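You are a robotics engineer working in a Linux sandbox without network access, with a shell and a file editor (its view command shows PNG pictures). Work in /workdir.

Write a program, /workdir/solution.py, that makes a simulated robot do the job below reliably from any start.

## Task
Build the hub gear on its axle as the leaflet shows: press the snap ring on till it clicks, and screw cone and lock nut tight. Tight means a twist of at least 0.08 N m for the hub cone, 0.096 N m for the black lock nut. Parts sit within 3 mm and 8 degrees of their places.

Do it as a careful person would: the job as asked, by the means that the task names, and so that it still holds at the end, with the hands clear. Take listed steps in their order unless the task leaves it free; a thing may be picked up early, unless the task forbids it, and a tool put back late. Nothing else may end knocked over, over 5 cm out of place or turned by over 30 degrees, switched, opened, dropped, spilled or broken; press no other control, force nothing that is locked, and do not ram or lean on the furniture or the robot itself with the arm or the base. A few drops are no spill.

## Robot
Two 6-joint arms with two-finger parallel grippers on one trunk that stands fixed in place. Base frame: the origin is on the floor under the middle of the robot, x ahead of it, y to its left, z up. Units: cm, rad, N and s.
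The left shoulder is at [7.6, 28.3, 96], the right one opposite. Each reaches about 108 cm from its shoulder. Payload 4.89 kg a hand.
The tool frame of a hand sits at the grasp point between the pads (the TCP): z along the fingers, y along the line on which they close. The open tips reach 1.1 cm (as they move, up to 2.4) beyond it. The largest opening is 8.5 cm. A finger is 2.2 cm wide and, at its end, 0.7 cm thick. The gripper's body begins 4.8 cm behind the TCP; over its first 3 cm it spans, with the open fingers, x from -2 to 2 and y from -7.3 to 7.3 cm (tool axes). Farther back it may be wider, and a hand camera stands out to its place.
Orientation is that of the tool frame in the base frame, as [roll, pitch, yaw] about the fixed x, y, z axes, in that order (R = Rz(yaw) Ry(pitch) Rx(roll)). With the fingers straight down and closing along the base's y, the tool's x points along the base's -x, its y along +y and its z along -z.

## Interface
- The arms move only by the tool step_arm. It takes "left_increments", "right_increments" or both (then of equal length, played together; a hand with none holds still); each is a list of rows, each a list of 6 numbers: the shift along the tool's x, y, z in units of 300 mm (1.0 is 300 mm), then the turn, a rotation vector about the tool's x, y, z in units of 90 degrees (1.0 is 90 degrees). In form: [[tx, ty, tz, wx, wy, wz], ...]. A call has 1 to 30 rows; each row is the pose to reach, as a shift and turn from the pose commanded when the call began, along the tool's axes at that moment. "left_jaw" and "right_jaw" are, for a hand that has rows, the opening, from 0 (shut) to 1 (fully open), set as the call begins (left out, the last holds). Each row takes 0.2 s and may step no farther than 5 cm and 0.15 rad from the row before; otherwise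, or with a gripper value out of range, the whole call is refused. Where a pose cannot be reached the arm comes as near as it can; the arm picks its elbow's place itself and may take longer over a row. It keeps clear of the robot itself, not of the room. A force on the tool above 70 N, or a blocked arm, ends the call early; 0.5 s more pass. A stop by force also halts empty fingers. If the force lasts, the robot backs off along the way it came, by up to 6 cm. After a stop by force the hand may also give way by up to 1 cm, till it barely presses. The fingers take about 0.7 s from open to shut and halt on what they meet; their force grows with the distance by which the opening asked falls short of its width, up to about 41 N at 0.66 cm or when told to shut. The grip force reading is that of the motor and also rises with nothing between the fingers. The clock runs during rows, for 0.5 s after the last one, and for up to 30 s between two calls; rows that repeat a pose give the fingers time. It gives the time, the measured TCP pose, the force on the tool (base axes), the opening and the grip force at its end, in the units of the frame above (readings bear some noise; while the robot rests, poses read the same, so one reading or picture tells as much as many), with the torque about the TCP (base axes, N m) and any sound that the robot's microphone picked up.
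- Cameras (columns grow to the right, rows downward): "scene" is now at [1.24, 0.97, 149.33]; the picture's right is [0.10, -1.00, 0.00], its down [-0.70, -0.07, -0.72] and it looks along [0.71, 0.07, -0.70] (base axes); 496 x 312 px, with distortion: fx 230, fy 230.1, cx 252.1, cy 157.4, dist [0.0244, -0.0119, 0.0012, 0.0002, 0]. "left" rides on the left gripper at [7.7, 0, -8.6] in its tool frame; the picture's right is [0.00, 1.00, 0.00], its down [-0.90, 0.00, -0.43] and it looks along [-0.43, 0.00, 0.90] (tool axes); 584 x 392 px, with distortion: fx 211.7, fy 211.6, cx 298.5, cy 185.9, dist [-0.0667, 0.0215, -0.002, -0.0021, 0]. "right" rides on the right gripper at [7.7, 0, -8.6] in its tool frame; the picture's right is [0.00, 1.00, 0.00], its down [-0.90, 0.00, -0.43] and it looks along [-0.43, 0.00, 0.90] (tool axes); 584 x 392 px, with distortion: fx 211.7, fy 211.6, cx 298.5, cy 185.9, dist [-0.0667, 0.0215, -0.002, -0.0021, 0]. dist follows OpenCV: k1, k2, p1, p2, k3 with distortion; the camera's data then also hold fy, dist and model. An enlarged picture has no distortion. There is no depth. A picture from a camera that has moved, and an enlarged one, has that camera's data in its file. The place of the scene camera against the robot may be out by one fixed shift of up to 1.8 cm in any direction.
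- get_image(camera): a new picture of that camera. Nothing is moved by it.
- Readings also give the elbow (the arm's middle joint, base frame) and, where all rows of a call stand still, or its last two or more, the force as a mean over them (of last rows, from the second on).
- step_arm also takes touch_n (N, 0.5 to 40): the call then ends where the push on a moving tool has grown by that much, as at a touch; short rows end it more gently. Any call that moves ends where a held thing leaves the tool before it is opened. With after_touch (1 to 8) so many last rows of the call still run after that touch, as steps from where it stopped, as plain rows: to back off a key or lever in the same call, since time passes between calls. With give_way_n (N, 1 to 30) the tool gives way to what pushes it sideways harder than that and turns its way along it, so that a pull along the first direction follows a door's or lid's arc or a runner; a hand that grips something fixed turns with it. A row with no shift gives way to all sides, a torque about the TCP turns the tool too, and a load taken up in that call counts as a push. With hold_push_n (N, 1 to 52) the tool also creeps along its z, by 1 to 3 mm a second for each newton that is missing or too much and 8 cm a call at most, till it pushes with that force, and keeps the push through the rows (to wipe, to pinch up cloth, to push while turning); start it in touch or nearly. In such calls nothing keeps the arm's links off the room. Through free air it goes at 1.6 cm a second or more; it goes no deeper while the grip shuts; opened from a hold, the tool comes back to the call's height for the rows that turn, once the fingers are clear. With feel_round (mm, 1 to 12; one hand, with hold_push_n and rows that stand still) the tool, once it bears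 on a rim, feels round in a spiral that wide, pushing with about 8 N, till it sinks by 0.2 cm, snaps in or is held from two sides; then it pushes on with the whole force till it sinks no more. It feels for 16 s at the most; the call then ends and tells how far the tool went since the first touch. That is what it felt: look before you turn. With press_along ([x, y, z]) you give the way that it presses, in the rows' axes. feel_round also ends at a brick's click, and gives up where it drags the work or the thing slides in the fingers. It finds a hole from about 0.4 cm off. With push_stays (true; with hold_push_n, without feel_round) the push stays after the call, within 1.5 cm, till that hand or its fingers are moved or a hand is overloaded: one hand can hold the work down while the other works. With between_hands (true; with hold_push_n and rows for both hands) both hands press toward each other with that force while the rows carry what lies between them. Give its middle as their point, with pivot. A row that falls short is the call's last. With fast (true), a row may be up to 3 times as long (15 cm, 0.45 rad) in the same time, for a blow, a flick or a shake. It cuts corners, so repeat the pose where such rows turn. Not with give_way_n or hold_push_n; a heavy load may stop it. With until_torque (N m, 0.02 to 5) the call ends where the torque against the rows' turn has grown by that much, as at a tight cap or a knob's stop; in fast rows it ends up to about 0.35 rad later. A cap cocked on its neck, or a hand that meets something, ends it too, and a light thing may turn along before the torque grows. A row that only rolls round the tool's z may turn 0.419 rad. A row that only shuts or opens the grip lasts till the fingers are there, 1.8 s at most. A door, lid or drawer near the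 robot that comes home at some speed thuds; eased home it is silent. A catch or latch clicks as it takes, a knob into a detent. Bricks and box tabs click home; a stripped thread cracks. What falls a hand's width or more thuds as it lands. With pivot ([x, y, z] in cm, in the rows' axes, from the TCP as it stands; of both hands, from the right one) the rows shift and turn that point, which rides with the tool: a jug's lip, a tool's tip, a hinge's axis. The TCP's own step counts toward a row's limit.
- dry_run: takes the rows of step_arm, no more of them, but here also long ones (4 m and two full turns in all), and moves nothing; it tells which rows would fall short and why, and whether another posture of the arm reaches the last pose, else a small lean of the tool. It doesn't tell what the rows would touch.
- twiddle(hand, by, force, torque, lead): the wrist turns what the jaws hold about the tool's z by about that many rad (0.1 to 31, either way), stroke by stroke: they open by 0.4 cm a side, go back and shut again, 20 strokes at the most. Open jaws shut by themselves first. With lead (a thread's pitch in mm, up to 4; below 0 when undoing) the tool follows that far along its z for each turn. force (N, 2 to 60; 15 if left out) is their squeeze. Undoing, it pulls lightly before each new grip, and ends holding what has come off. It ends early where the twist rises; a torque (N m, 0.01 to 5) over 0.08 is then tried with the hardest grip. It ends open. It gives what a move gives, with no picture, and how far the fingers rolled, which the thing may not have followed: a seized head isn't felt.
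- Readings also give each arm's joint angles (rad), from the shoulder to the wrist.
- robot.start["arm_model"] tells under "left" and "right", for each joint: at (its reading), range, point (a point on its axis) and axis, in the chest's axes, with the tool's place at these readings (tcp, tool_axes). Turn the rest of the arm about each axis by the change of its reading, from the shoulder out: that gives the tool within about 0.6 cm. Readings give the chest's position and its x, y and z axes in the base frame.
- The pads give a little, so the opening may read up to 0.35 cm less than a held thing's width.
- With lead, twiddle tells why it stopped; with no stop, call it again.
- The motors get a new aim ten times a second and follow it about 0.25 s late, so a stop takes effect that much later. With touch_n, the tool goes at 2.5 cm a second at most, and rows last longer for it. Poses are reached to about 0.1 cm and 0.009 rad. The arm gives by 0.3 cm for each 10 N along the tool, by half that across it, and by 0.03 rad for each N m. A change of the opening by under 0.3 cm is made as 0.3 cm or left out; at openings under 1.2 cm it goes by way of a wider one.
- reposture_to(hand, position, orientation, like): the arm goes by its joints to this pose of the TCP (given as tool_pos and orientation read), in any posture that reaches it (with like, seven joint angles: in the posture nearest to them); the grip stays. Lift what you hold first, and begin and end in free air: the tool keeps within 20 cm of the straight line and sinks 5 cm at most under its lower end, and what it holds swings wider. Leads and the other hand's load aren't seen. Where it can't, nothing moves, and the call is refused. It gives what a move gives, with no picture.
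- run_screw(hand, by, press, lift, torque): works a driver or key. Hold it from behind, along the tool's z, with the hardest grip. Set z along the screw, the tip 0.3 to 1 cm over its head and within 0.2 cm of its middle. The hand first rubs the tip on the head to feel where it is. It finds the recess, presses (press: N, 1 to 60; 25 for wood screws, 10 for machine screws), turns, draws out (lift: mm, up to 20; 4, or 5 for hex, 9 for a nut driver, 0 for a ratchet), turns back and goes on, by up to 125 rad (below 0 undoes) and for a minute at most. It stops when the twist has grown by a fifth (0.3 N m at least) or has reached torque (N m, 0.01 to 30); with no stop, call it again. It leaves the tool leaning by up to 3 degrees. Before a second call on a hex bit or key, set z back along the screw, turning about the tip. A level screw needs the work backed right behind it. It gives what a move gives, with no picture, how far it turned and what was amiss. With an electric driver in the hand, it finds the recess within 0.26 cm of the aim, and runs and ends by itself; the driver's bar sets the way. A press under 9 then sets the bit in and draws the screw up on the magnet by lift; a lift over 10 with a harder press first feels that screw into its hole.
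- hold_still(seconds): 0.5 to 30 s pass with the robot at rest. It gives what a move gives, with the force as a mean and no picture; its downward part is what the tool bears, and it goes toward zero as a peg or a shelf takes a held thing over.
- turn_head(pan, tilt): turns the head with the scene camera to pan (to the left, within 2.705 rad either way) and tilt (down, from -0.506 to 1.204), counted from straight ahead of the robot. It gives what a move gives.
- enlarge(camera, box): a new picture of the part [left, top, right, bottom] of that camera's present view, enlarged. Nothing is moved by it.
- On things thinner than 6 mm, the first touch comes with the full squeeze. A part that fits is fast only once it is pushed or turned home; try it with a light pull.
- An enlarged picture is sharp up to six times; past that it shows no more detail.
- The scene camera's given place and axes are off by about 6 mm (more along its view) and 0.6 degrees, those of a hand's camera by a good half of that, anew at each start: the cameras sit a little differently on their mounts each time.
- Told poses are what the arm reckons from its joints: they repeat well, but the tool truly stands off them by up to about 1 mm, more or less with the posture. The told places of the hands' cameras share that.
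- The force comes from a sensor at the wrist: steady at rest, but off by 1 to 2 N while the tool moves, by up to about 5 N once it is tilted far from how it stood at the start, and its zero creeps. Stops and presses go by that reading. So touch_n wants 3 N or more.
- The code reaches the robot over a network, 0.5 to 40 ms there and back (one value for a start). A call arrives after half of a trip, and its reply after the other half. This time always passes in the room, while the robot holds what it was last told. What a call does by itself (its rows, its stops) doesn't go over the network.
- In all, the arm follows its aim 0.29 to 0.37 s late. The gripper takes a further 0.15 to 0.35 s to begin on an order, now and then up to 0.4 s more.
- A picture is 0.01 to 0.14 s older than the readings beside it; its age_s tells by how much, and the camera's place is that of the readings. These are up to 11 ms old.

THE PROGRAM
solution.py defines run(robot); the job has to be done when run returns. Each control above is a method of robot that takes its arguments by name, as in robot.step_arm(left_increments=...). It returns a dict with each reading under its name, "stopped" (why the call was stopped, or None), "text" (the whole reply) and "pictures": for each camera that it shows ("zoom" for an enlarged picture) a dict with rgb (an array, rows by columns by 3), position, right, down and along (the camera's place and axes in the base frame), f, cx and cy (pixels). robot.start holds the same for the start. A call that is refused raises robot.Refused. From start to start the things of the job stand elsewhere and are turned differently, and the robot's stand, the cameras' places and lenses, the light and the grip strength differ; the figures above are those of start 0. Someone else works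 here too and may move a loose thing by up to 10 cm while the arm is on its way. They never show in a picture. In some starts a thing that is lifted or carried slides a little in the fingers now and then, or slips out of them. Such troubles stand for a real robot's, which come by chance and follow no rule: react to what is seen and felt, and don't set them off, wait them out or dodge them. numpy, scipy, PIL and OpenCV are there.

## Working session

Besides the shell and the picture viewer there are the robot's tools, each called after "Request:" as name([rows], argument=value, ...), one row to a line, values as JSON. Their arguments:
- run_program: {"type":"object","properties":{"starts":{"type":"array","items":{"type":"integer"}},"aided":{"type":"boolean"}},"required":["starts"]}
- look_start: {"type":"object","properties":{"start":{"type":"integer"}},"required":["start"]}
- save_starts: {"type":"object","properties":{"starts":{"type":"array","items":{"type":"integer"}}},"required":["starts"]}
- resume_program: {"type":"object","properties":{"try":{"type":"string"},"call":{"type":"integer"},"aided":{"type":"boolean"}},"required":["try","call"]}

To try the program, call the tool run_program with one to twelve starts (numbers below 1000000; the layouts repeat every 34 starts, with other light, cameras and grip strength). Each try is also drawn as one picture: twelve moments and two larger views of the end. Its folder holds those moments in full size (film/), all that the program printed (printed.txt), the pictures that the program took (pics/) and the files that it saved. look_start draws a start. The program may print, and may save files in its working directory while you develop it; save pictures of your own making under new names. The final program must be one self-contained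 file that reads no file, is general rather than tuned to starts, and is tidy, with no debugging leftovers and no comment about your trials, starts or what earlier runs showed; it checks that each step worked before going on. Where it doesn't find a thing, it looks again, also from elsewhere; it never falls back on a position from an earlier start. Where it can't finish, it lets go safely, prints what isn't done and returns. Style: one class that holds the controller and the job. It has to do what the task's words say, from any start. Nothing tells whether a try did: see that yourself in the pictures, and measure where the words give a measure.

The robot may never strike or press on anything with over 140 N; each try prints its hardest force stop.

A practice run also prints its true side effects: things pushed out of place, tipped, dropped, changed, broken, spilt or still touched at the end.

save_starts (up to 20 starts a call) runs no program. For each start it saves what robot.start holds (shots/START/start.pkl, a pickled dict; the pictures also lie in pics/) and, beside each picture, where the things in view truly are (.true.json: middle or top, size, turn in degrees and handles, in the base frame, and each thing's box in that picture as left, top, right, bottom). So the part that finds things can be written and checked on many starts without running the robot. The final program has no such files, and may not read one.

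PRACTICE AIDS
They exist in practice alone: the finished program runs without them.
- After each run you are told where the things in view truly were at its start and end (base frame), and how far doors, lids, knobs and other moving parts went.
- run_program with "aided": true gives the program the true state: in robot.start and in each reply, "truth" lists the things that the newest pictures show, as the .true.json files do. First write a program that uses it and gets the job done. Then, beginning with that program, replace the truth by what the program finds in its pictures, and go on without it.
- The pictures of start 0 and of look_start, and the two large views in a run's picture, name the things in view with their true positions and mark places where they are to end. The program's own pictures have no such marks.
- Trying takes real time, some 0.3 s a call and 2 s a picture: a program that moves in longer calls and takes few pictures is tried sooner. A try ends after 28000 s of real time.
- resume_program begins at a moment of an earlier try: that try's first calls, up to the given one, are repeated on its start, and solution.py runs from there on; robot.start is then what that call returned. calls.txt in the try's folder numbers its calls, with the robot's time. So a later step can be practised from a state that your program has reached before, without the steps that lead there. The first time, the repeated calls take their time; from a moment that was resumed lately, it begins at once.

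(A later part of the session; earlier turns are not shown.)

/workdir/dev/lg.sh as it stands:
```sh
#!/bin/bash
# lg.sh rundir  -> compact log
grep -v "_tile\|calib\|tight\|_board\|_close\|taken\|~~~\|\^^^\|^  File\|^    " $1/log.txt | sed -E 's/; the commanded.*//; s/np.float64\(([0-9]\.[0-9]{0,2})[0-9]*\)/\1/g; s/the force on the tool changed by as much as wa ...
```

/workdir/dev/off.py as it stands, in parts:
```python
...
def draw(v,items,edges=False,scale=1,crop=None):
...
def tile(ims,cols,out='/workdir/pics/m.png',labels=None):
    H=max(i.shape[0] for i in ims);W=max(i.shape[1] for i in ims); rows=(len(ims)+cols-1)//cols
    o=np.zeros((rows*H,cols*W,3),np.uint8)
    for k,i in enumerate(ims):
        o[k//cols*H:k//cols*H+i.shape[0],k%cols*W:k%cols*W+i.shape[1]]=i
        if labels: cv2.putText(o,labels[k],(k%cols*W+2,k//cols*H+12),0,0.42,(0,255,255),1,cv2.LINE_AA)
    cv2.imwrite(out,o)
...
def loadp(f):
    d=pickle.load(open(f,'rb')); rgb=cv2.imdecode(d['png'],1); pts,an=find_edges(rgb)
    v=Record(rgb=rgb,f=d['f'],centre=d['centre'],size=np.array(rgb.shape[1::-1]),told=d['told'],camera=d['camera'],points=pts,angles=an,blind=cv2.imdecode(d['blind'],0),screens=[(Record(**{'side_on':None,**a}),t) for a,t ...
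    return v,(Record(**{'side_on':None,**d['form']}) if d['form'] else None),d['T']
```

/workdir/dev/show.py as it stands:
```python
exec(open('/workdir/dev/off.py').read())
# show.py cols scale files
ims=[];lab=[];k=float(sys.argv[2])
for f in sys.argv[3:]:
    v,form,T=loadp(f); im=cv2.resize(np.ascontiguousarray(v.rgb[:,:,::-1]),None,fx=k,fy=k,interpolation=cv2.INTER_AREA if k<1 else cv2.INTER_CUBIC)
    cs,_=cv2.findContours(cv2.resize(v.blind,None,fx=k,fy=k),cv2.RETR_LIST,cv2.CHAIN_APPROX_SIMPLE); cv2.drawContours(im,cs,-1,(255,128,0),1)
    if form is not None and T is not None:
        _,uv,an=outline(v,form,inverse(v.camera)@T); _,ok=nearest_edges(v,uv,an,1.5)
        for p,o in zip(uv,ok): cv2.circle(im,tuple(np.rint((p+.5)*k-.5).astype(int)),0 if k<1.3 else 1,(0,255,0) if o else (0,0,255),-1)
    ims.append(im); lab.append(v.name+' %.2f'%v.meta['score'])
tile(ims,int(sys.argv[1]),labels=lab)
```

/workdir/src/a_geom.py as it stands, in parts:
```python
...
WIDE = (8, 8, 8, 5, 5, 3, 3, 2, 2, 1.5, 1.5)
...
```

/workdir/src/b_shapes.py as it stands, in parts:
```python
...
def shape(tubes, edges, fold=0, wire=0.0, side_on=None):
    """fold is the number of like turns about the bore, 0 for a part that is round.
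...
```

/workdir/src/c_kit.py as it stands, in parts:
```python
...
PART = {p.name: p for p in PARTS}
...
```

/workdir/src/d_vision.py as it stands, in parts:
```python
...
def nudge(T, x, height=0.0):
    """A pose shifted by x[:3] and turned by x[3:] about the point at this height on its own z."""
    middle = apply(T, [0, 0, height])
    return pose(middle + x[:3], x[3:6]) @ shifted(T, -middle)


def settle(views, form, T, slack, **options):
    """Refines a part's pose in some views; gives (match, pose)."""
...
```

Request:
run_program(starts=[6,8,11,14,18], aided=true)

```text
start 6: the program ran to its end; ended at 387 s after 195 calls; force stops 0; side effects: hg cone is still touched; picture: runs/016_start6/film.png
truly, at the start (base frame, cm): planet carrier middle [93.1, 27.2, 76.6], turned -85.0 degrees; sun gear middle [93.2, 33.5, 76.1], turned -85.0 degrees; planet gear middle [79.7, 23.3, 76.1], turned -85.0 degrees; planet gear middle [79.2, 28.2, 76.1], turned -85.0 degrees; planet gear middle [78.8, 33.2, 76.1], turned -85.0 degrees; planet gear middle [78.3, 38.2, 76.1], turned -85.0 degrees; carrier plate middle [85.9, 25.8, 76.4], turned -85.0 degrees; gear ring middle [91.0, 42.4, 76.3], turned -85.0 degrees; clutch middle [85.8, 33.2, 76.2], turned -85.0 degrees; clutch spring middle [96.6, 43.6, 74.7], turned 95.0 degrees; spring collar middle [80.5, 43.7, 76.2], turned -85.0 degrees; ball ring middle [94.7, 6.1, 75.9], turned -85.0 degrees; ball cage middle [95.8, -2.7, 76.3], turned -85.0 degrees; driver middle [100.2, -12.7, 76.3], turned -135.0 degrees; hub sprocket middle [84.7, 3.9, 76.1], turned -85.0 degrees; lock washer middle [81.3, -7.7, 76.2], turned -85.0 degrees
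truly, at the end (base frame, cm): planet carrier middle [93.1, 27.2, 76.6], turned -85.0 degrees; sun gear middle [93.2, 33.5, 76.1], turned -85.0 degrees; planet gear middle [79.7, 23.3, 76.1], turned -85.0 degrees; planet gear middle [79.2, 28.2, 76.1], turned -85.0 degrees; planet gear middle [78.8, 33.2, 76.1], turned -85.0 degrees; planet gear middle [78.3, 38.2, 76.1], turned -85.0 degrees; carrier plate middle [85.9, 25.8, 76.4], turned -85.0 degrees; gear ring middle [91.0, 42.4, 76.3], turned -85.0 degrees; clutch middle [85.8, 33.2, 76.2], turned -85.0 degrees; clutch spring middle [96.6, 43.6, 74.7], turned 95.0 degrees; spring collar middle [80.5, 43.7, 76.2], turned -85.0 degrees; ball ring middle [94.7, 6.1, 75.9], turned -85.0 degrees; ball cage middle [95.8, -2.7, 76.3], turned -85.0 degrees; driver middle [100.2, -12.7, 76.3], turned -135.0 degrees; hub sprocket middle [84.7, 3.9, 76.1], turned -85.0 degrees; lock washer middle [81.3, -7.7, 76.2], turned -85.0 degrees

start 8: the program ran to its end; ended at 845 s after 301 calls; force stops 0; side effects: none; picture: runs/016_start8/film.png
truly, at the start (base frame, cm): planet carrier middle [87.8, -6.0, 76.6], turned -98.0 degrees; sun gear middle [89.3, 0.2, 76.1], turned -98.0 degrees; planet gear middle [73.8, -6.7, 76.1], turned -98.0 degrees; planet gear middle [74.5, -1.8, 76.1], turned -98.0 degrees; planet gear middle [75.2, 3.2, 76.1], turned -98.0 degrees; planet gear middle [75.9, 8.1, 76.1], turned -98.0 degrees; carrier plate middle [80.4, -5.7, 76.4], turned -98.0 degrees; gear ring middle [95.2, 8.8, 76.0], turned -107.0 degrees; clutch middle [82.0, 1.5, 76.2], turned -98.0 degrees; clutch spring middle [87.7, 6.3, 75.9], turned -104.0 degrees; spring collar middle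 [79.3, 13.0, 76.2], turned -98.0 degrees; ball ring middle [70.5, -15.7, 75.9], turned 76.0 degrees; ball cage middle [83.6, -35.7, 76.3], turned -98.0 degrees; driver middle [89.2, -48.1, 75.2], turned 30.0 degrees; hub sprocket middle [74.2, -26.7, 76.1], turned -98.0 degrees; lock washer middle [68.3, -37.3, 76.2], turned -98.0 degrees
truly, at the end (base frame, cm): planet carrier middle [87.8, -6.0, 76.6], turned -98.0 degrees; sun gear middle [89.3, 0.1, 76.1], turned -98.0 degrees; planet gear middle [73.8, -6.7, 76.1], turned -98.0 degrees; planet gear middle [74.5, -1.8, 76.1], turned -98.0 degrees; planet gear middle [75.2, 3.2, 76.1], turned -98.0 degrees; planet gear middle [75.9, 8.1, 76.1], turned -98.0 degrees; carrier plate middle [80.4, -5.7, 76.4], turned -98.0 degrees; gear ring middle [95.4, 8.8, 75.9], turned -107.0 degrees; clutch middle [82.1, 1.5, 76.2], turned -98.0 degrees; clutch spring middle [87.7, 6.2, 75.9], turned -104.0 degrees; spring collar middle [79.3, 13.0, 76.2], turned -98.0 degrees; ball ring middle [70.5, -15.7, 75.9], turned 76.0 degrees; ball cage middle [83.5, -35.7, 76.3], turned -98.0 degrees; driver middle [89.2, -48.1, 75.2], turned 30.0 degrees; hub sprocket middle [74.2, -26.7, 76.1], turned -98.0 degrees; lock washer middle [82.7, -16.1, 86.6], turned 156.0 degrees

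start 11: the program ran to its end; ended at 933 s after 372 calls; force stops 0; side effects: none; picture: runs/016_start11/film.png
truly, at the start (base frame, cm): planet carrier middle [81.1, 3.1, 76.6], turned -95.0 degrees; sun gear middle [82.3, 9.3, 76.1], turned -95.0 degrees; planet gear middle [67.2, 1.6, 76.1], turned -95.0 degrees; planet gear middle [67.6, 6.6, 76.1], turned -95.0 degrees; planet gear middle [68.1, 11.6, 76.1], turned -95.0 degrees; planet gear middle [68.5, 16.6, 76.1], turned -95.0 degrees; carrier plate middle [73.7, 3.0, 76.4], turned -95.0 degrees; gear ring middle [81.8, 18.4, 76.3], turned -95.0 degrees; clutch middle [75.0, 10.2, 76.2], turned -95.0 degrees; clutch spring middle [74.9, 25.4, 74.7], turned 24.0 degrees; spring collar middle [71.7, 21.6, 76.2], turned -95.0 degrees; ball ring middle [66.4, -10.0, 75.9], turned 171.0 degrees; ball cage middle [78.4, -26.8, 76.3], turned -95.0 degrees; driver middle [80.4, -37.5, 76.3], turned -83.0 degrees; hub sprocket middle [68.6, -18.3, 76.1], turned -95.0 degrees; lock washer middle [63.2, -29.2, 76.2], turned -95.0 degrees
truly, at the end (base frame, cm): planet carrier middle [81.1, 3.1, 76.6], turned -95.0 degrees; sun gear middle [82.4, 9.3, 76.1], turned -95.0 degrees; planet gear middle [67.2, 1.6, 76.1], turned -95.0 degrees; planet gear middle [67.7, 6.6, 76.1], turned -95.0 degrees; planet gear middle [68.1, 11.6, 76.1], turned -95.0 degrees; planet gear middle [68.6, 16.6, 76.1], turned -95.0 degrees; carrier plate middle [73.8, 3.0, 76.4], turned -95.0 degrees; gear ring middle [81.8, 18.4, 76.3], turned -95.0 degrees; clutch middle [75.0, 10.2, 76.2], turned -95.0 degrees; clutch spring middle [74.9, 25.4, 74.7], turned 24.0 degrees; spring collar middle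 [71.7, 21.6, 76.2], turned -95.0 degrees; ball ring middle [66.4, -10.0, 75.9], turned 171.0 degrees; ball cage middle [78.4, -26.8, 76.3], turned -95.0 degrees; driver middle [80.4, -37.5, 76.3], turned -83.0 degrees; hub sprocket middle [68.6, -18.3, 76.1], turned -95.0 degrees; lock washer middle [76.6, -7.3, 86.6], turned 154.0 degrees

start 14: the program ran to its end; ended at 879 s after 304 calls; force stops 0; side effects: none; picture: runs/016_start14/film.png
truly, at the start (base frame, cm): planet carrier middle [95.1, 24.5, 76.6], turned -84.0 degrees; sun gear middle [95.2, 30.8, 76.1], turned -84.0 degrees; planet gear middle [81.7, 20.5, 76.1], turned -84.0 degrees; planet gear middle [81.2, 25.4, 76.1], turned -84.0 degrees; planet gear middle [80.7, 30.4, 76.1], turned -84.0 degrees; planet gear middle [80.3, 35.4, 76.1], turned -84.0 degrees; carrier plate middle [87.9, 23.1, 76.4], turned -84.0 degrees; gear ring middle [100.3, 45.3, 75.1], turned 171.0 degrees; clutch middle [87.8, 30.4, 76.2], turned -84.0 degrees; clutch spring middle [78.6, 24.0, 75.9], turned 101.0 degrees; spring collar middle [82.4, 40.9, 76.2], turned -84.0 degrees; ball ring middle [81.0, 12.1, 75.9], turned 166.0 degrees; ball cage middle [98.1, -5.4, 76.3], turned -84.0 degrees; driver middle [106.5, -14.5, 75.2], turned 35.0 degrees; hub sprocket middle [86.9, 1.2, 76.1], turned -84.0 degrees; lock washer middle [83.6, -10.5, 76.2], turned -84.0 degrees
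truly, at the end (base frame, cm): planet carrier middle [95.1, 24.5, 76.6], turned -84.0 degrees; sun gear middle [95.2, 30.8, 76.1], turned -84.0 degrees; planet gear middle [81.7, 20.5, 76.1], turned -84.0 degrees; planet gear middle [81.3, 25.4, 76.1], turned -84.0 degrees; planet gear middle [80.8, 30.4, 76.1], turned -84.0 degrees; planet gear middle [80.3, 35.4, 76.1], turned -84.0 degrees; carrier plate middle [87.9, 23.1, 76.4], turned -84.0 degrees; gear ring middle [100.3, 45.3, 75.1], turned 171.0 degrees; clutch middle [87.8, 30.4, 76.2], turned -84.0 degrees; clutch spring middle [78.6, 24.0, 75.9], turned 101.0 degrees; spring collar middle [82.4, 40.9, 76.2], turned -84.0 degrees; ball ring middle [81.0, 12.1, 75.9], turned 166.0 degrees; driver middle [106.5, -14.5, 75.2], turned 35.0 degrees; hub sprocket middle [86.9, 1.2, 76.1], turned -84.0 degrees; lock washer middle [92.5, 13.4, 86.6], turned 99.0 degrees; snap ring middle [89.6, -7.9, 76.2], turned -84.0 degrees

start 18: the program ran to its end; ended at 910 s after 372 calls; force stops 0; side effects: none; picture: runs/016_start18/film.png
truly, at the start (base frame, cm): planet carrier middle [64.3, 0.0, 76.6], turned -89.0 degrees; sun gear middle [83.6, 15.2, 76.1], turned -96.0 degrees; planet gear middle [68.3, 7.6, 76.1], turned -96.0 degrees; planet gear middle [68.8, 12.6, 76.1], turned -96.0 degrees; planet gear middle [69.3, 17.6, 76.1], turned -96.0 degrees; planet gear middle [69.8, 22.6, 76.1], turned -96.0 degrees; carrier plate middle [74.9, 9.0, 76.4], turned -96.0 degrees; gear ring middle [83.1, 24.3, 76.3], turned -96.0 degrees; clutch middle [76.2, 16.2, 76.2], turned -96.0 degrees; clutch spring middle [91.9, 25.2, 74.7], turned 171.0 degrees; spring collar middle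 [73.0, 27.6, 76.2], turned -96.0 degrees; ball ring middle [79.8, -12.1, 75.9], turned -96.0 degrees; ball cage middle [79.3, -20.9, 76.3], turned -96.0 degrees; driver middle [82.4, -30.1, 76.3], turned -16.0 degrees; hub sprocket middle [69.6, -12.3, 76.1], turned -96.0 degrees; lock washer middle [64.1, -23.1, 76.2], turned -96.0 degrees
truly, at the end (base frame, cm): planet carrier middle [64.3, 0.0, 76.6], turned -89.0 degrees; sun gear middle [83.6, 15.2, 76.1], turned -96.0 degrees; planet gear middle [68.4, 7.7, 76.1], turned -96.0 degrees; planet gear middle [68.9, 12.6, 76.1], turned -96.0 degrees; planet gear middle [69.4, 17.6, 76.1], turned -96.0 degrees; planet gear middle [69.9, 22.6, 76.1], turned -96.0 degrees; carrier plate middle [74.9, 9.0, 76.4], turned -96.0 degrees; gear ring middle [83.1, 24.3, 76.3], turned -96.0 degrees; clutch middle [76.3, 16.2, 76.2], turned -96.0 degrees; clutch spring middle [91.9, 25.2, 74.7], turned 171.0 degrees; spring collar middle [73.1, 27.6, 76.2], turned -96.0 degrees; ball ring middle [79.9, -12.1, 75.9], turned -96.0 degrees; ball cage middle [79.3, -20.9, 76.3], turned -96.0 degrees; driver middle [82.4, -30.1, 76.3], turned -16.0 degrees; hub sprocket middle [69.6, -12.3, 76.1], turned -96.0 degrees; lock washer middle [77.5, -1.4, 86.6], turned 158.0 degrees
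```

```bash
cd /workdir; dev/lg.sh runs/016_start18 | uniq -f2 | grep -v "stock\|step -\?[0-9]\|rolled: 3.14', 'strokes: .'\]"; for k in 8 11 14 18 6; do echo == $k; grep " step \| gripped\| before\| open \|heard" runs/016_start$k/log.txt | awk '/before/{printf "\n"} /heard/{printf "%s ",$NF; next} {printf "%s%s ",$(NF-1), ($NF>1.65&&$NF<2?"("$NF")":"")}'; echo; dev/lg.sh runs/016_start$k | grep -A1 "twist at" | cut -c1-70; done; dev/lg.sh runs/016_start6 | uniq -f2 | grep -A30 "STATE stock" | head -8;  dev/lg.sh runs/016_start6 | tail -5
```

```text
77 033_find_hub_cone 0.61 [-14.38 -6.98 -0.93] 27.19
77 PLAN hub cone right 0.51 lean 0.0 drop 0 gap 0.23 spare 7.36
79 036_pre_hub_cone 0.62 [0.02 0.00 0. ]
81 down [0.00 -0.04 0.01 ] [0.1 0.2 -0.1]
82 grip 1.6 50.8 [0.1 0. 0. ]
84 037_held_hub_cone 0.73 [-0.23 -0.05 0.19] [-0.16 1.64 0.42] 
86 038_held_hub_cone 0.61 [0.03 -0.01 0.02 ] [0.01 -0.81 -1.06] 
87 039_guide_axle 0.81 [-0.03 0.01 0.00] 0.0
89 >> step_arm ["stopped in row 11 (right hand): touch
89 sunk 2.95 0.04 [2.95] [-0.07 -0.00] [-0.7 0. 0.4] 
90 >> step_arm ["stopped in row 13 (right hand): touch
90 pushed 0.78 [-0.12 -0.00] [-0.9 0.1 0.8] 
91 >> step_arm ["stopped in row 8 (right hand): touch
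91 pushed 0.77 [-0.12 -0.00] [-0.2 0. 1. ] 
97 040_after_hub_cone 0.55 [0.04 -0.00 0.60] [0.29 -1.08 0.73] 
97 STATE hub cone
100 twiddled 0.0 [0.00 -0.03 -0.05] -0.00 [-0.4 0.2 -0.3] 2.48
103 twiddled 3.14 [-0.05 0.07 -0.12] -0.0 [-0.2 -0.2 -0.5] 2.48
106 twiddled 6.28 [-0.14 0.06 -0.16] -0.00 [-0.4 0.2 -0.6] 2.48
109 twiddled 9.42 [-0.03 0.02 -0.19] -0.00 [-0.5 -0.3 -0.6] 2.48
112 twiddled 12.56 [-0.05 0.07 -0.18] 0.0 [-0.5 -0.3 -0.7] 2.48
115 twiddled 15.71 [0.00 -0.01 -0.28] -0.0 [-0.7 -0.2 -1. ] 2.48
118 twiddled 18.85 [-0.03 0.00 -0.35] -0.00 [-0.7 0.1 -0.8] 2.48
121 twiddled 21.99 [-0.02 0.10 -0.42] -0.00 [-0.7 -0.1 -0.4] 2.48
124 twiddled 25.13 [-0.04 0.02 -0.45] 0.00 [-0.6 -0.3 -0.7] 2.48
127 twiddled 28.27 [-0.03 -0.00 -0.45] -0.00 [-0.6 0.1 -0.5] 2.48
130 twiddled 31.42 [-0.02 0.03 -0.54] 0.00 [-0.6 0.1 -0.6] 2.48
133 twiddled 34.56 [-0.01 -0.02 -0.58] -0.00 [-0.7 0. -0.5] 2.48
136 >> twiddle ['fingers rolled: 0.01', 'strokes: 2', 'stopped: the twist at the wrist rose to the torque asked for']
136 twiddled 37.70 [-0.07 0.00 -0.57] 0.04 [-0.4 0. -0.7] 2.48
138 >> twiddle ['fingers rolled: 0.01', 'strokes: 2', 'stopped: the twist at the wrist rose to the torque asked for']
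138 twiddled 37.72 [-0.09 -0.07 -0.58] 0.12 [-0.3 0.2 -0.6] 2.48
143 042_after_hub_cone 0.68 [-0.06 -0.00 -0.02] [0. 0. -6.52] 
145 before 0.00 [-0.5 0.1 -0.2] 0.0 2.56
146 gripped 0.00 [-2.7 -0.7 0. ] -0.04 1.6
216 open 2.07 [-0.6 0.3 -0.7] -0.01 2.6
217 PLAN lock washer right 0.03 lean 0.0 drop 0 gap 0.40 spare 7.63
219 044_pre_lock_washer 0.77 [0.04 0.01 0. ]
221 down [0.02 0.05 0.03] [-0.2 0. -0.2]
222 grip 1.99 50.2 [-0.3 0.2 0.1]
224 045_held_lock_washer 0.87 [0.01 0.08 0.02] [0.21 0.22 -0. ] TRUE [-11.54 -22.85] z [4.4 4.6] yaw -0 tilt 0
226 046_held_lock_washer 0.86 [-0.03 -0.01 0.01] [-0.03 0.07 0. ] TRUE [2.43 1.73] z [14.5 14.7] yaw 23 tilt 0
227 047_guide_axle 0.65 [-0.04 0.00 0.00] 0.0
229 sunk 0.02 0.04 [1.55] [-0.03 -0.02] [-0.4 -0.4 -0.2] TRUE [-0.11 -0.02] z [11.3 11.5] yaw 23 tilt 0
235 048_after_lock_washer 0.76 [0.02 -0.00 -0.06] [0. 0. 0.] TRUE [-0.11 -0.02] z [11.3 11.5] yaw 23 tilt 0
235 STATE lock washer
235 PLAN lock nut right 0.08 lean 0.0 drop 0 gap 0.25 spare 7.58
237 050_pre_lock_nut 0.83 [0.01 -0.00 0. ]
239 down [0.04 -0.00 0.00] [-0.3 0.1 0. ]
240 grip 1.6 50.9 [-0.4 0.1 -0.1]
242 051_held_lock_nut 0.80 [-0.00 0.04 0.01] [-0.67 0.35 -0.36] 
244 052_held_lock_nut 0.81 [0.00 -0.01 -0.13] [0.71 0.36 1.29] 
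245 053_guide_axle 0.79 [0.00 0.00 0.00] 0.0
247 >> step_arm ["stopped in row 13 (right hand): touch
247 sunk 0.62 0.04 [1.34] [-0.00 -0.00] [-0.7 -0.2 0.2] 
248 pushed 0.62 [-0.01 -0.00] [-1.7 -0.9 8.8] 
254 054_after_lock_nut 0.74 [-0.02 -0.00 0.62] [-0.48 0.45 -0.33] 
254 STATE lock nut
257 twiddled 0.0 [0.01 0.02 -0.12] 0.00 [-0.6 0.2 -0.4] 2.48
260 twiddled 3.14 [-0.02 0.10 -0.11] 0.00 [-0.3 0. -0.7] 2.48
263 twiddled 6.28 [0.00 0.00 -0.14] 0.00 [-0.4 0.3 -0.2] 2.48
266 twiddled 9.42 [0.00 0.03 -0.19] -0.00 [-0.7 -0.2 -0.7] 2.48
269 twiddled 12.56 [0.02 -0.02 -0.24] 0.00 [-0.7 -0.1 -0.6] 2.48
272 twiddled 15.71 [-0.01 0.03 -0.29] -0.00 [-0.3 0. -0.6] 2.48
275 twiddled 18.85 [-0.00 0.02 -0.36] -0.00 [-0.4 0.1 -0.5] 2.48
278 twiddled 21.99 [-0.01 0.06 -0.41] 0.00 [-0.3 0. -0.6] 2.48
281 twiddled 25.13 [0.02 0.01 -0.43] 0.00 [-0.8 0. -0.5] 2.48
284 twiddled 28.27 [-0.01 0.02 -0.56] -0.00 [-0.7 0.1 -0.4] 2.48
287 twiddled 31.42 [0.00 0.02 -0.48] 0.0 [-0.5 -0.1 -0.4] 2.48
290 >> twiddle ['fingers rolled: 2.26', 'strokes: 3', 'stopped: the twist at the wrist rose to the torque asked for']
290 twiddled 34.56 [0.02 0.00 -0.60] -0.18 [-0.5 0.2 -0.4] 2.48
292 >> twiddle ['fingers rolled: 0.01', 'strokes: 2', 'stopped: the twist at the wrist rose to the torque asked for']
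292 twiddled 36.83 [-0.03 0.03 -0.59] 0.05 [-0.6 0.3 -0.4] 2.6
297 056_after_lock_nut 0.81 [-0.04 0.05 -0.00] [0. 0. -4.21] 
299 before 0.00 [-0.3 0.1 0.3] 0.0 2.6
300 gripped 0.0 [-1.8 -0.2 0.1] 0.01 1.6
370 open 2.07 [-0.5 0.3 -0.5] -0.02 2.6
== 8

0.01 0.0 0.18 0.02 
0.0 0.0 0.17 0.23 0.36 0.27 0.35 0.33 0.33 0.33 0.35 0.36 0.39 0.36 0.33 0.37 0.36 0.37 0.34 0.38 0.33 0.36 0.24 0.33 0.36 0.36 0.33 0.37 0.39 0.22 0.28 0.33 0.33 0.34 0.32 0.41 0.34 0.38 0.36 0.31 0.38 0.36 0.3 0.35 0.33 0.34 0.37 0.35 0.38 0.37 0.34 0.33 0.33 0.34 0.35 0.34 0.36 0.37 0.35 0.35 0.32 0.38 0.39 0.33 0.33 0.36 0.32 0.31 0.34 0.37 0.35 -0.01 
133 >> twiddle ['fingers rolled: 2.23', 'strokes: 3', 'stopped: the tw
133 twiddled 34.56 [0.07 0.01 -0.56] -0.13 [-0.1 0.3 -0.1] 2.52
135 >> twiddle ['fingers rolled: 0.0', 'strokes: 2', 'stopped: the twi
135 twiddled 36.79 [-0.05 -0.02 -0.59] 0.05 [0.4 0.1 0.3] 2.6
--
219 >> twiddle ['fingers rolled: 2.23', 'strokes: 3', 'stopped: the tw
219 twiddled 34.56 [0.00 0.04 -0.60] -0.11 [-0.3 0.2 0. ] 2.52
221 >> twiddle ['fingers rolled: 0.01', 'strokes: 2', 'stopped: the tw
221 twiddled 36.79 [-0.03 0.05 -0.58] 0.06 [-0.4 0.2 -0.1] 2.52
== 11

0.03 -0.13 0.11 0.16 0.2 0.38 0.38 0.38 0.37 0.34 0.35 0.37 0.37 0.38 0.41 0.3 0.37 0.34 0.36 0.31 0.37 0.34 0.33 0.36 0.36 0.38 0.41 0.36 0.37 0.38 0.26 0.37 0.37 0.34 0.35 0.36 0.36 0.35 0.39 0.34 0.27 0.37 0.35 0.27 0.26 0.29 0.27 0.36 0.37 0.37 0.38 0.37 0.39 0.36 0.39 0.37 0.37 0.34 0.38 0.36 0.35 0.29 0.33 0.35 0.34 0.36 0.36 0.38 0.35 0.36 0.28 0.02 
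0.01 0.02 0.19 0.26 0.34 0.3 0.37 0.3 0.31 0.37 0.32 0.26 0.29 0.34 0.34 0.32 0.3 0.38 0.34 0.27 0.3 0.31 0.33 0.35 0.32 0.31 0.32 0.31 0.32 0.34 0.35 0.31 0.33 0.32 0.32 0.33 0.32 0.34 0.36 0.33 0.35 0.36 0.31 0.32 0.33 0.35 0.34 0.31 0.31 0.35 0.31 0.35 0.37 0.35 0.34 0.35 0.35 0.38 0.36 0.35 0.38 0.36 0.34 0.34 0.32 0.33 0.33 0.32 0.32 0.2 0.38 0.0 
136 >> twiddle ['fingers rolled: 0.0', 'strokes: 2', 'stopped: the twi
136 twiddled 37.70 [-0.00 -0.07 -0.62] 0.06 [0.6 0.6 0. ] 2.52
138 >> twiddle ['fingers rolled: 0.0', 'strokes: 2', 'stopped: the twi
138 twiddled 37.70 [-0.04 0.01 -0.52] 0.12 [0.4 0.2 -0.3] 2.48
--
290 >> twiddle ['fingers rolled: 2.23', 'strokes: 3', 'stopped: the tw
290 twiddled 34.56 [-0.00 0.00 -0.57] -0.11 [-0.4 0.5 -0.1] 2.48
292 >> twiddle ['fingers rolled: 0.14', 'strokes: 2', 'stopped: the tw
292 twiddled 36.79 [-0.02 0.04 -0.57] 0.01 [0.1 0.5 0.2] 2.48
== 14

0.05 0.02 0.16 0.03 
0.07 -0.04 0.16 0.23 0.37 0.39 0.37 0.41 0.33 0.4 0.41 0.34 0.38 0.38 0.4 0.42 0.4 0.35 0.36 0.38 0.39 0.41 0.37 0.37 0.3 0.34 0.34 0.36 0.32 0.3 0.35 0.34 0.38 0.37 0.4 0.33 0.41 0.36 0.21 0.32 0.32 0.39 0.33 0.35 0.21 0.34 0.37 0.26 0.35 0.27 0.35 0.36 0.37 0.4 0.35 0.26 0.34 0.34 0.4 0.33 0.43 0.3 0.34 0.38 0.34 0.34 0.37 0.31 0.35 0.23 0.36 0.03 
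135 >> twiddle ['fingers rolled: 2.23', 'strokes: 3', 'stopped: the tw
135 twiddled 34.56 [-0.02 0.03 -0.59] -0.13 [-0.4 0.4 0.3] 2.52
137 >> twiddle ['fingers rolled: 0.01', 'strokes: 2', 'stopped: the tw
137 twiddled 36.79 [-0.07 0.05 -0.54] 0.07 [-0.9 0. 0. ] 2.61
--
222 >> twiddle ['fingers rolled: 2.23', 'strokes: 3', 'stopped: the tw
222 twiddled 34.56 [-0.00 -0.00 -0.58 ] -0.11 [-0.7 0.4 -0.1] 2.52
224 >> twiddle ['fingers rolled: 0.66', 'strokes: 2', 'stopped: the tw
224 twiddled 36.79 [-0.03 0.00 -0.51 ] -0.30 [-0.9 0.6 -0.1] 2.52
== 18

0.0 -0.04 0.13 0.15 0.24 0.36 0.37 0.36 0.26 0.24 0.28 0.35 0.36 0.33 0.33 0.32 0.34 0.36 0.34 0.33 0.34 0.24 0.26 0.34 0.36 0.35 0.22 0.24 0.32 0.36 0.34 0.37 0.36 0.25 0.32 0.36 0.35 0.3 0.35 0.31 0.36 0.35 0.33 0.34 0.28 0.31 0.34 0.34 0.34 0.34 0.34 0.3 0.34 0.36 0.34 0.18 0.33 0.34 0.35 0.31 0.28 0.33 0.26 0.23 0.36 0.33 0.28 0.33 0.34 0.35 0.34 -0.01 
0.0 0.01 0.17 0.28 0.3 0.31 0.38 0.37 0.19 0.22 0.25 0.33 0.28 0.32 0.32 0.32 0.28 0.32 0.34 0.3 0.32 0.27 0.3 0.28 0.33 0.33 0.3 0.31 0.31 0.3 0.33 0.32 0.34 0.31 0.31 0.37 0.27 0.3 0.34 0.25 0.3 0.31 0.32 0.25 0.33 0.35 0.3 0.3 0.36 0.35 0.32 0.34 0.35 0.33 0.35 0.23 0.35 0.36 0.3 0.35 0.34 0.33 0.34 0.35 0.25 0.21 0.34 0.35 0.33 0.31 0.35 -0.02 
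136 >> twiddle ['fingers rolled: 0.01', 'strokes: 2', 'stopped: the tw
136 twiddled 37.70 [-0.07 0.00 -0.57] 0.04 [-0.4 0. -0.7] 2.48
138 >> twiddle ['fingers rolled: 0.01', 'strokes: 2', 'stopped: the tw
138 twiddled 37.72 [-0.09 -0.07 -0.58] 0.12 [-0.3 0.2 -0.6] 2.48
--
290 >> twiddle ['fingers rolled: 2.26', 'strokes: 3', 'stopped: the tw
290 twiddled 34.56 [0.02 0.00 -0.60] -0.18 [-0.5 0.2 -0.4] 2.48
292 >> twiddle ['fingers rolled: 0.01', 'strokes: 2', 'stopped: the tw
292 twiddled 36.83 [-0.03 0.03 -0.59] 0.05 [-0.6 0.3 -0.4] 2.6
== 6

69 STATE stock
75 033_find_clutch_spring 0.13 [8.48 26.78 -1.24] 0.0
87 candidate [8.45 26.85] 0.22
93 036_find_clutch_spring 0.12 [8.63 26.81 -1.24] 0.0
133 candidate [8.6 26.85] 0.17
133 candidate [21.2 -24.15] 0.0
133 the clutch spring is not to be found
141 039_find_hub_cone 0.55 [-14.42 -30.78 -0.89] 26.15
193 pushed 2.62 [0.13 -0.08] [-0.2 -0.2 1.1] 
194 057_stuck 0
195 Traceback (most recent call last):
RuntimeError: the hub cone does not go on
```

```bash
cd /workdir; ls runs/016_start18/film; python3 - <<'EOF'
exec(open('/workdir/dev/off.py').read())
ims=[]
for k in (8,18):
    fs=sorted(glob.glob(f'runs/016_start{k}/film/*'))
    for f in fs:
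        if 'end' in f: ims.append(cv2.resize(cv2.imread(f),None,fx=.75,fy=.75,interpolation=cv2.INTER_AREA))
print([i.shape for i in ims]); tile(ims,2)
EOF
dev/lg.sh runs/016_start14 | grep "after_lock_washer"|head -1;  dev/lg.sh runs/016_start6 | uniq -f2 | grep -A70 "PLAN hub" | grep -v ">>\|stuck"
```

```text
00_0s.png
01_18s.png
02_66s.png
03_90s.png
04_150s.png
05_193s.png
06_292s.png
07_369s.png
08_473s.png
09_583s.png
10_816s.png
11_910s.png
[]
166 048_after_lock_washer 0.75 [-0.03 0.00 -0.04] [0. 0. 0.] TRUE [-0.05 0.14] z [11.3 11.5] yaw -2 tilt 0
141 PLAN hub cone left 1.36 lean 5.0 drop 0 gap 0.20 spare 3.36
145 042_pre_hub_cone 0.63 [-0.03 0.01 0. ]
147 down [0.04 -0.02 0.03] [0. -0.2 0.3]
148 grip 1.6 47.0 [-0.2 -0.5 1.5]
150 043_held_hub_cone 0.73 [0.36 -0.02 -0.35] [0.56 -4.21 0.90] 
153 044_held_hub_cone 0.74 [-0.01 -0.00 0.01] [-0.62 0.20 0.25] 
154 045_guide_axle 0.80 [-0.02 -0.00 0.00] 0.0
156 sunk 2.58 0.04 [2.95] [-0.00 -0.01 ] [0.4 -0.5 1. ] 
157 pushed 2.58 [-0.01 -0.01 ] [0. -0.3 1.3] 
160 sunk 2.58 0.04 [2.95] [-0.03 -0.04 ] [0.2 -0.3 0.5] 
161 pushed 2.58 [-0.04 -0.04 ] [0.2 0. 1. ] 
165 048_held_hub_cone 0.74 [0.00 -0.00 0.02] [-0.02 -0.24 -0.25] 
166 049_guide_axle 0.80 [-0.00 0.00 0.00] 0.0
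168 sunk 2.61 0.04 [2.95] [0.01 -0.04] [0.2 -0.4 1.3] 
169 pushed 2.61 [0.00 -0.04] [0.2 -0.1 1.3] 
172 sunk 2.58 0.04 [2.95] [0.07 -0.04] [0.3 -0.1 0.6] 
173 pushed 2.58 [0.06 -0.04] [-0.7 -0.2 1.1] 
176 sunk 2.61 0.04 [2.95] [0.10 -0.06] [0.3 -0.7 0.4] 
177 pushed 2.61 [0.10 -0.06] [-0.3 -0.3 0.9] 
181 053_held_hub_cone 0.71 [-0.04 -0.00 0.00] [-0.07 -0.03 -0.11] 
182 054_guide_axle 0.84 [0.02 -0.01 0.00] 0.0
184 sunk 2.59 0.04 [2.95] [0.14 -0.04] [0.3 -0.4 0.8] 
185 pushed 2.59 [0.13 -0.04] [0.2 0.3 1.1] 
188 sunk 2.61 0.04 [2.95] [0.12 -0.09] [0.1 -0.1 1.1] 
189 pushed 2.61 [0.11 -0.09] [0.4 -0.2 1.3] 
192 sunk 2.62 0.04 [2.95] [0.14 -0.08] [0.3 -0.6 1. ] 
193 pushed 2.62 [0.13 -0.08] [-0.2 -0.2 1.1] 
195 Traceback (most recent call last):
RuntimeError: the hub cone does not go on
Traceback (most recent call last):
  File "<stdin>", line 7, in <module>
  File "<string>", line 26, in tile
ValueError: max() iterable argument is empty
```

View /workdir/pics/m.png

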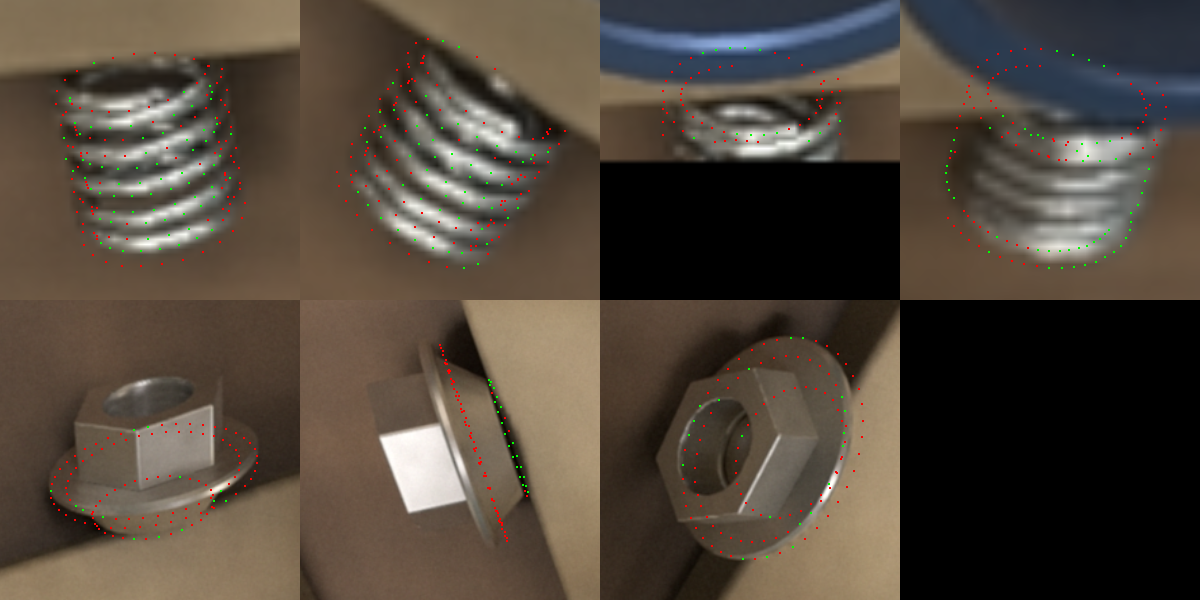

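```bash
cd /workdir; python3 dev/show.py 3 0.8 runs/016_start6/0{33,34,35,44,45,46}_*.pkl; python3 - <<'EOF'
exec(open('/workdir/dev/off.py').read())
im=cv2.imread('runs/016_start8/film.png'); print(im.shape); H=im.shape[0]
cv2.imwrite('pics/n.png',im[int(H*.58):])
EOF
```

```text
(1000, 1280, 3)
```

View /workdir/pics/m.png

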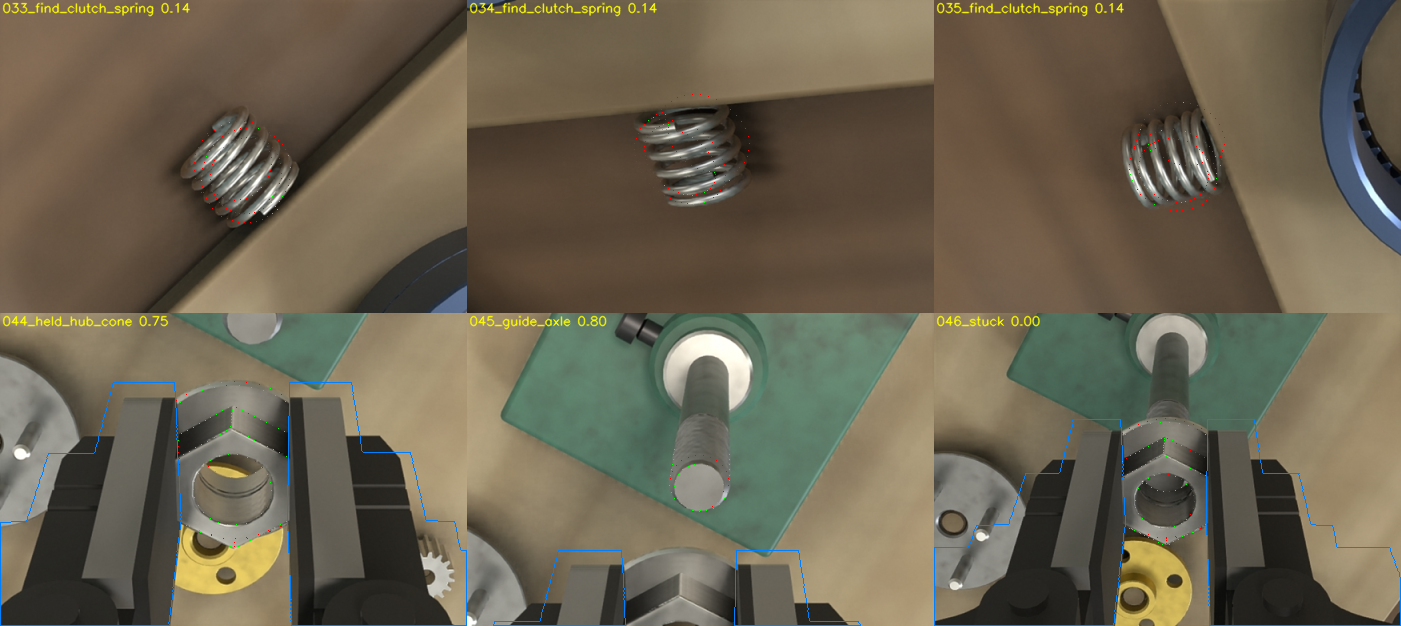

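View /workdir/pics/n.png

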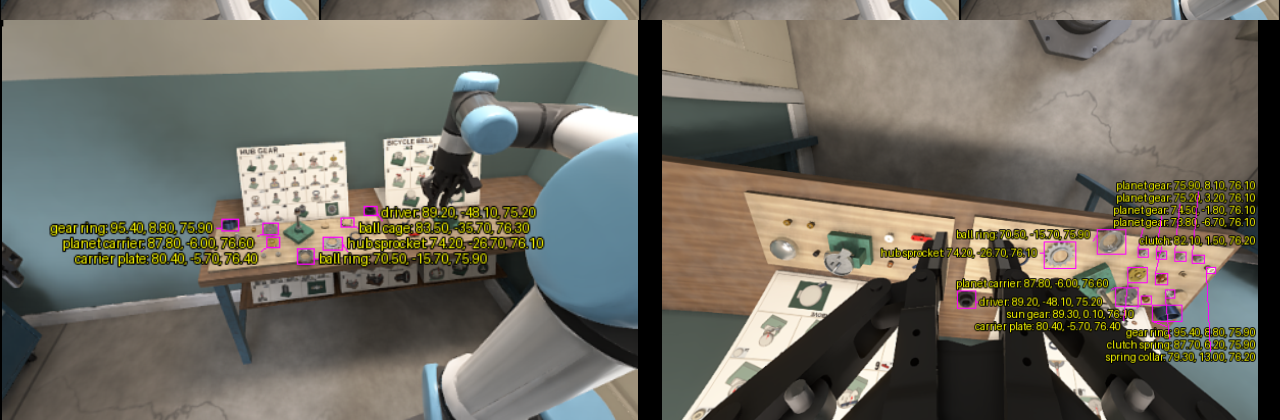

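```bash
cd /workdir; cat > dev/t.py <<'EOF'
exec(open('/workdir/dev/rep.py').read())
ims=[]
for f in ('016_start6/044','016_start6/046','016_start18/038','015_start15/038','015_start15/040','016_start14/038'):
    v,form,T=loadp(glob.glob(f'runs/{f}_*')[0]); form=PART['hub cone'].form; ims.append(draw(v,[(form,T)],crop=460))
    if 'held' in v.name:
        o=[]
        for tip in range(-12,13,3):
            sc,G=settle([v],form,nudge(T,[0,0,0,0,np.radians(tip),0],1.0),[.3,.3,.3,0.01,0,.1],reaches=WIDE); o.append('%d:%.2f'%(tip,sc))
        print(f,' '.join(o),T[:3,3],np.degrees(T[:2,2]))
tile(ims,3)
EOF
python3 dev/t.py
```

```text
016_start6/044 -12:0.39 -9:0.38 -6:0.45 -3:0.56 0:0.73 3:0.59 6:0.60 9:0.52 12:0.48 [ 0.59  -0.008 -3.498] [-9.058 -0.03 ]
016_start18/038 -12:0.33 -9:0.46 -6:0.61 -3:0.51 0:0.62 3:0.56 6:0.43 9:0.38 12:0.31 [-0.191 -0.022 -2.917] [0.826 0.078]
015_start15/038 -12:0.33 -9:0.33 -6:0.36 -3:0.52 0:0.58 3:0.56 6:0.51 9:0.49 12:0.39 [ 0.292 -0.011 -3.464] [-3.503  0.093]
016_start14/038 -12:0.34 -9:0.43 -6:0.40 -3:0.61 0:0.77 3:0.64 6:0.53 9:0.41 12:0.41 [ 1.139  0.02  -3.003] [-33.99   -0.055]
```

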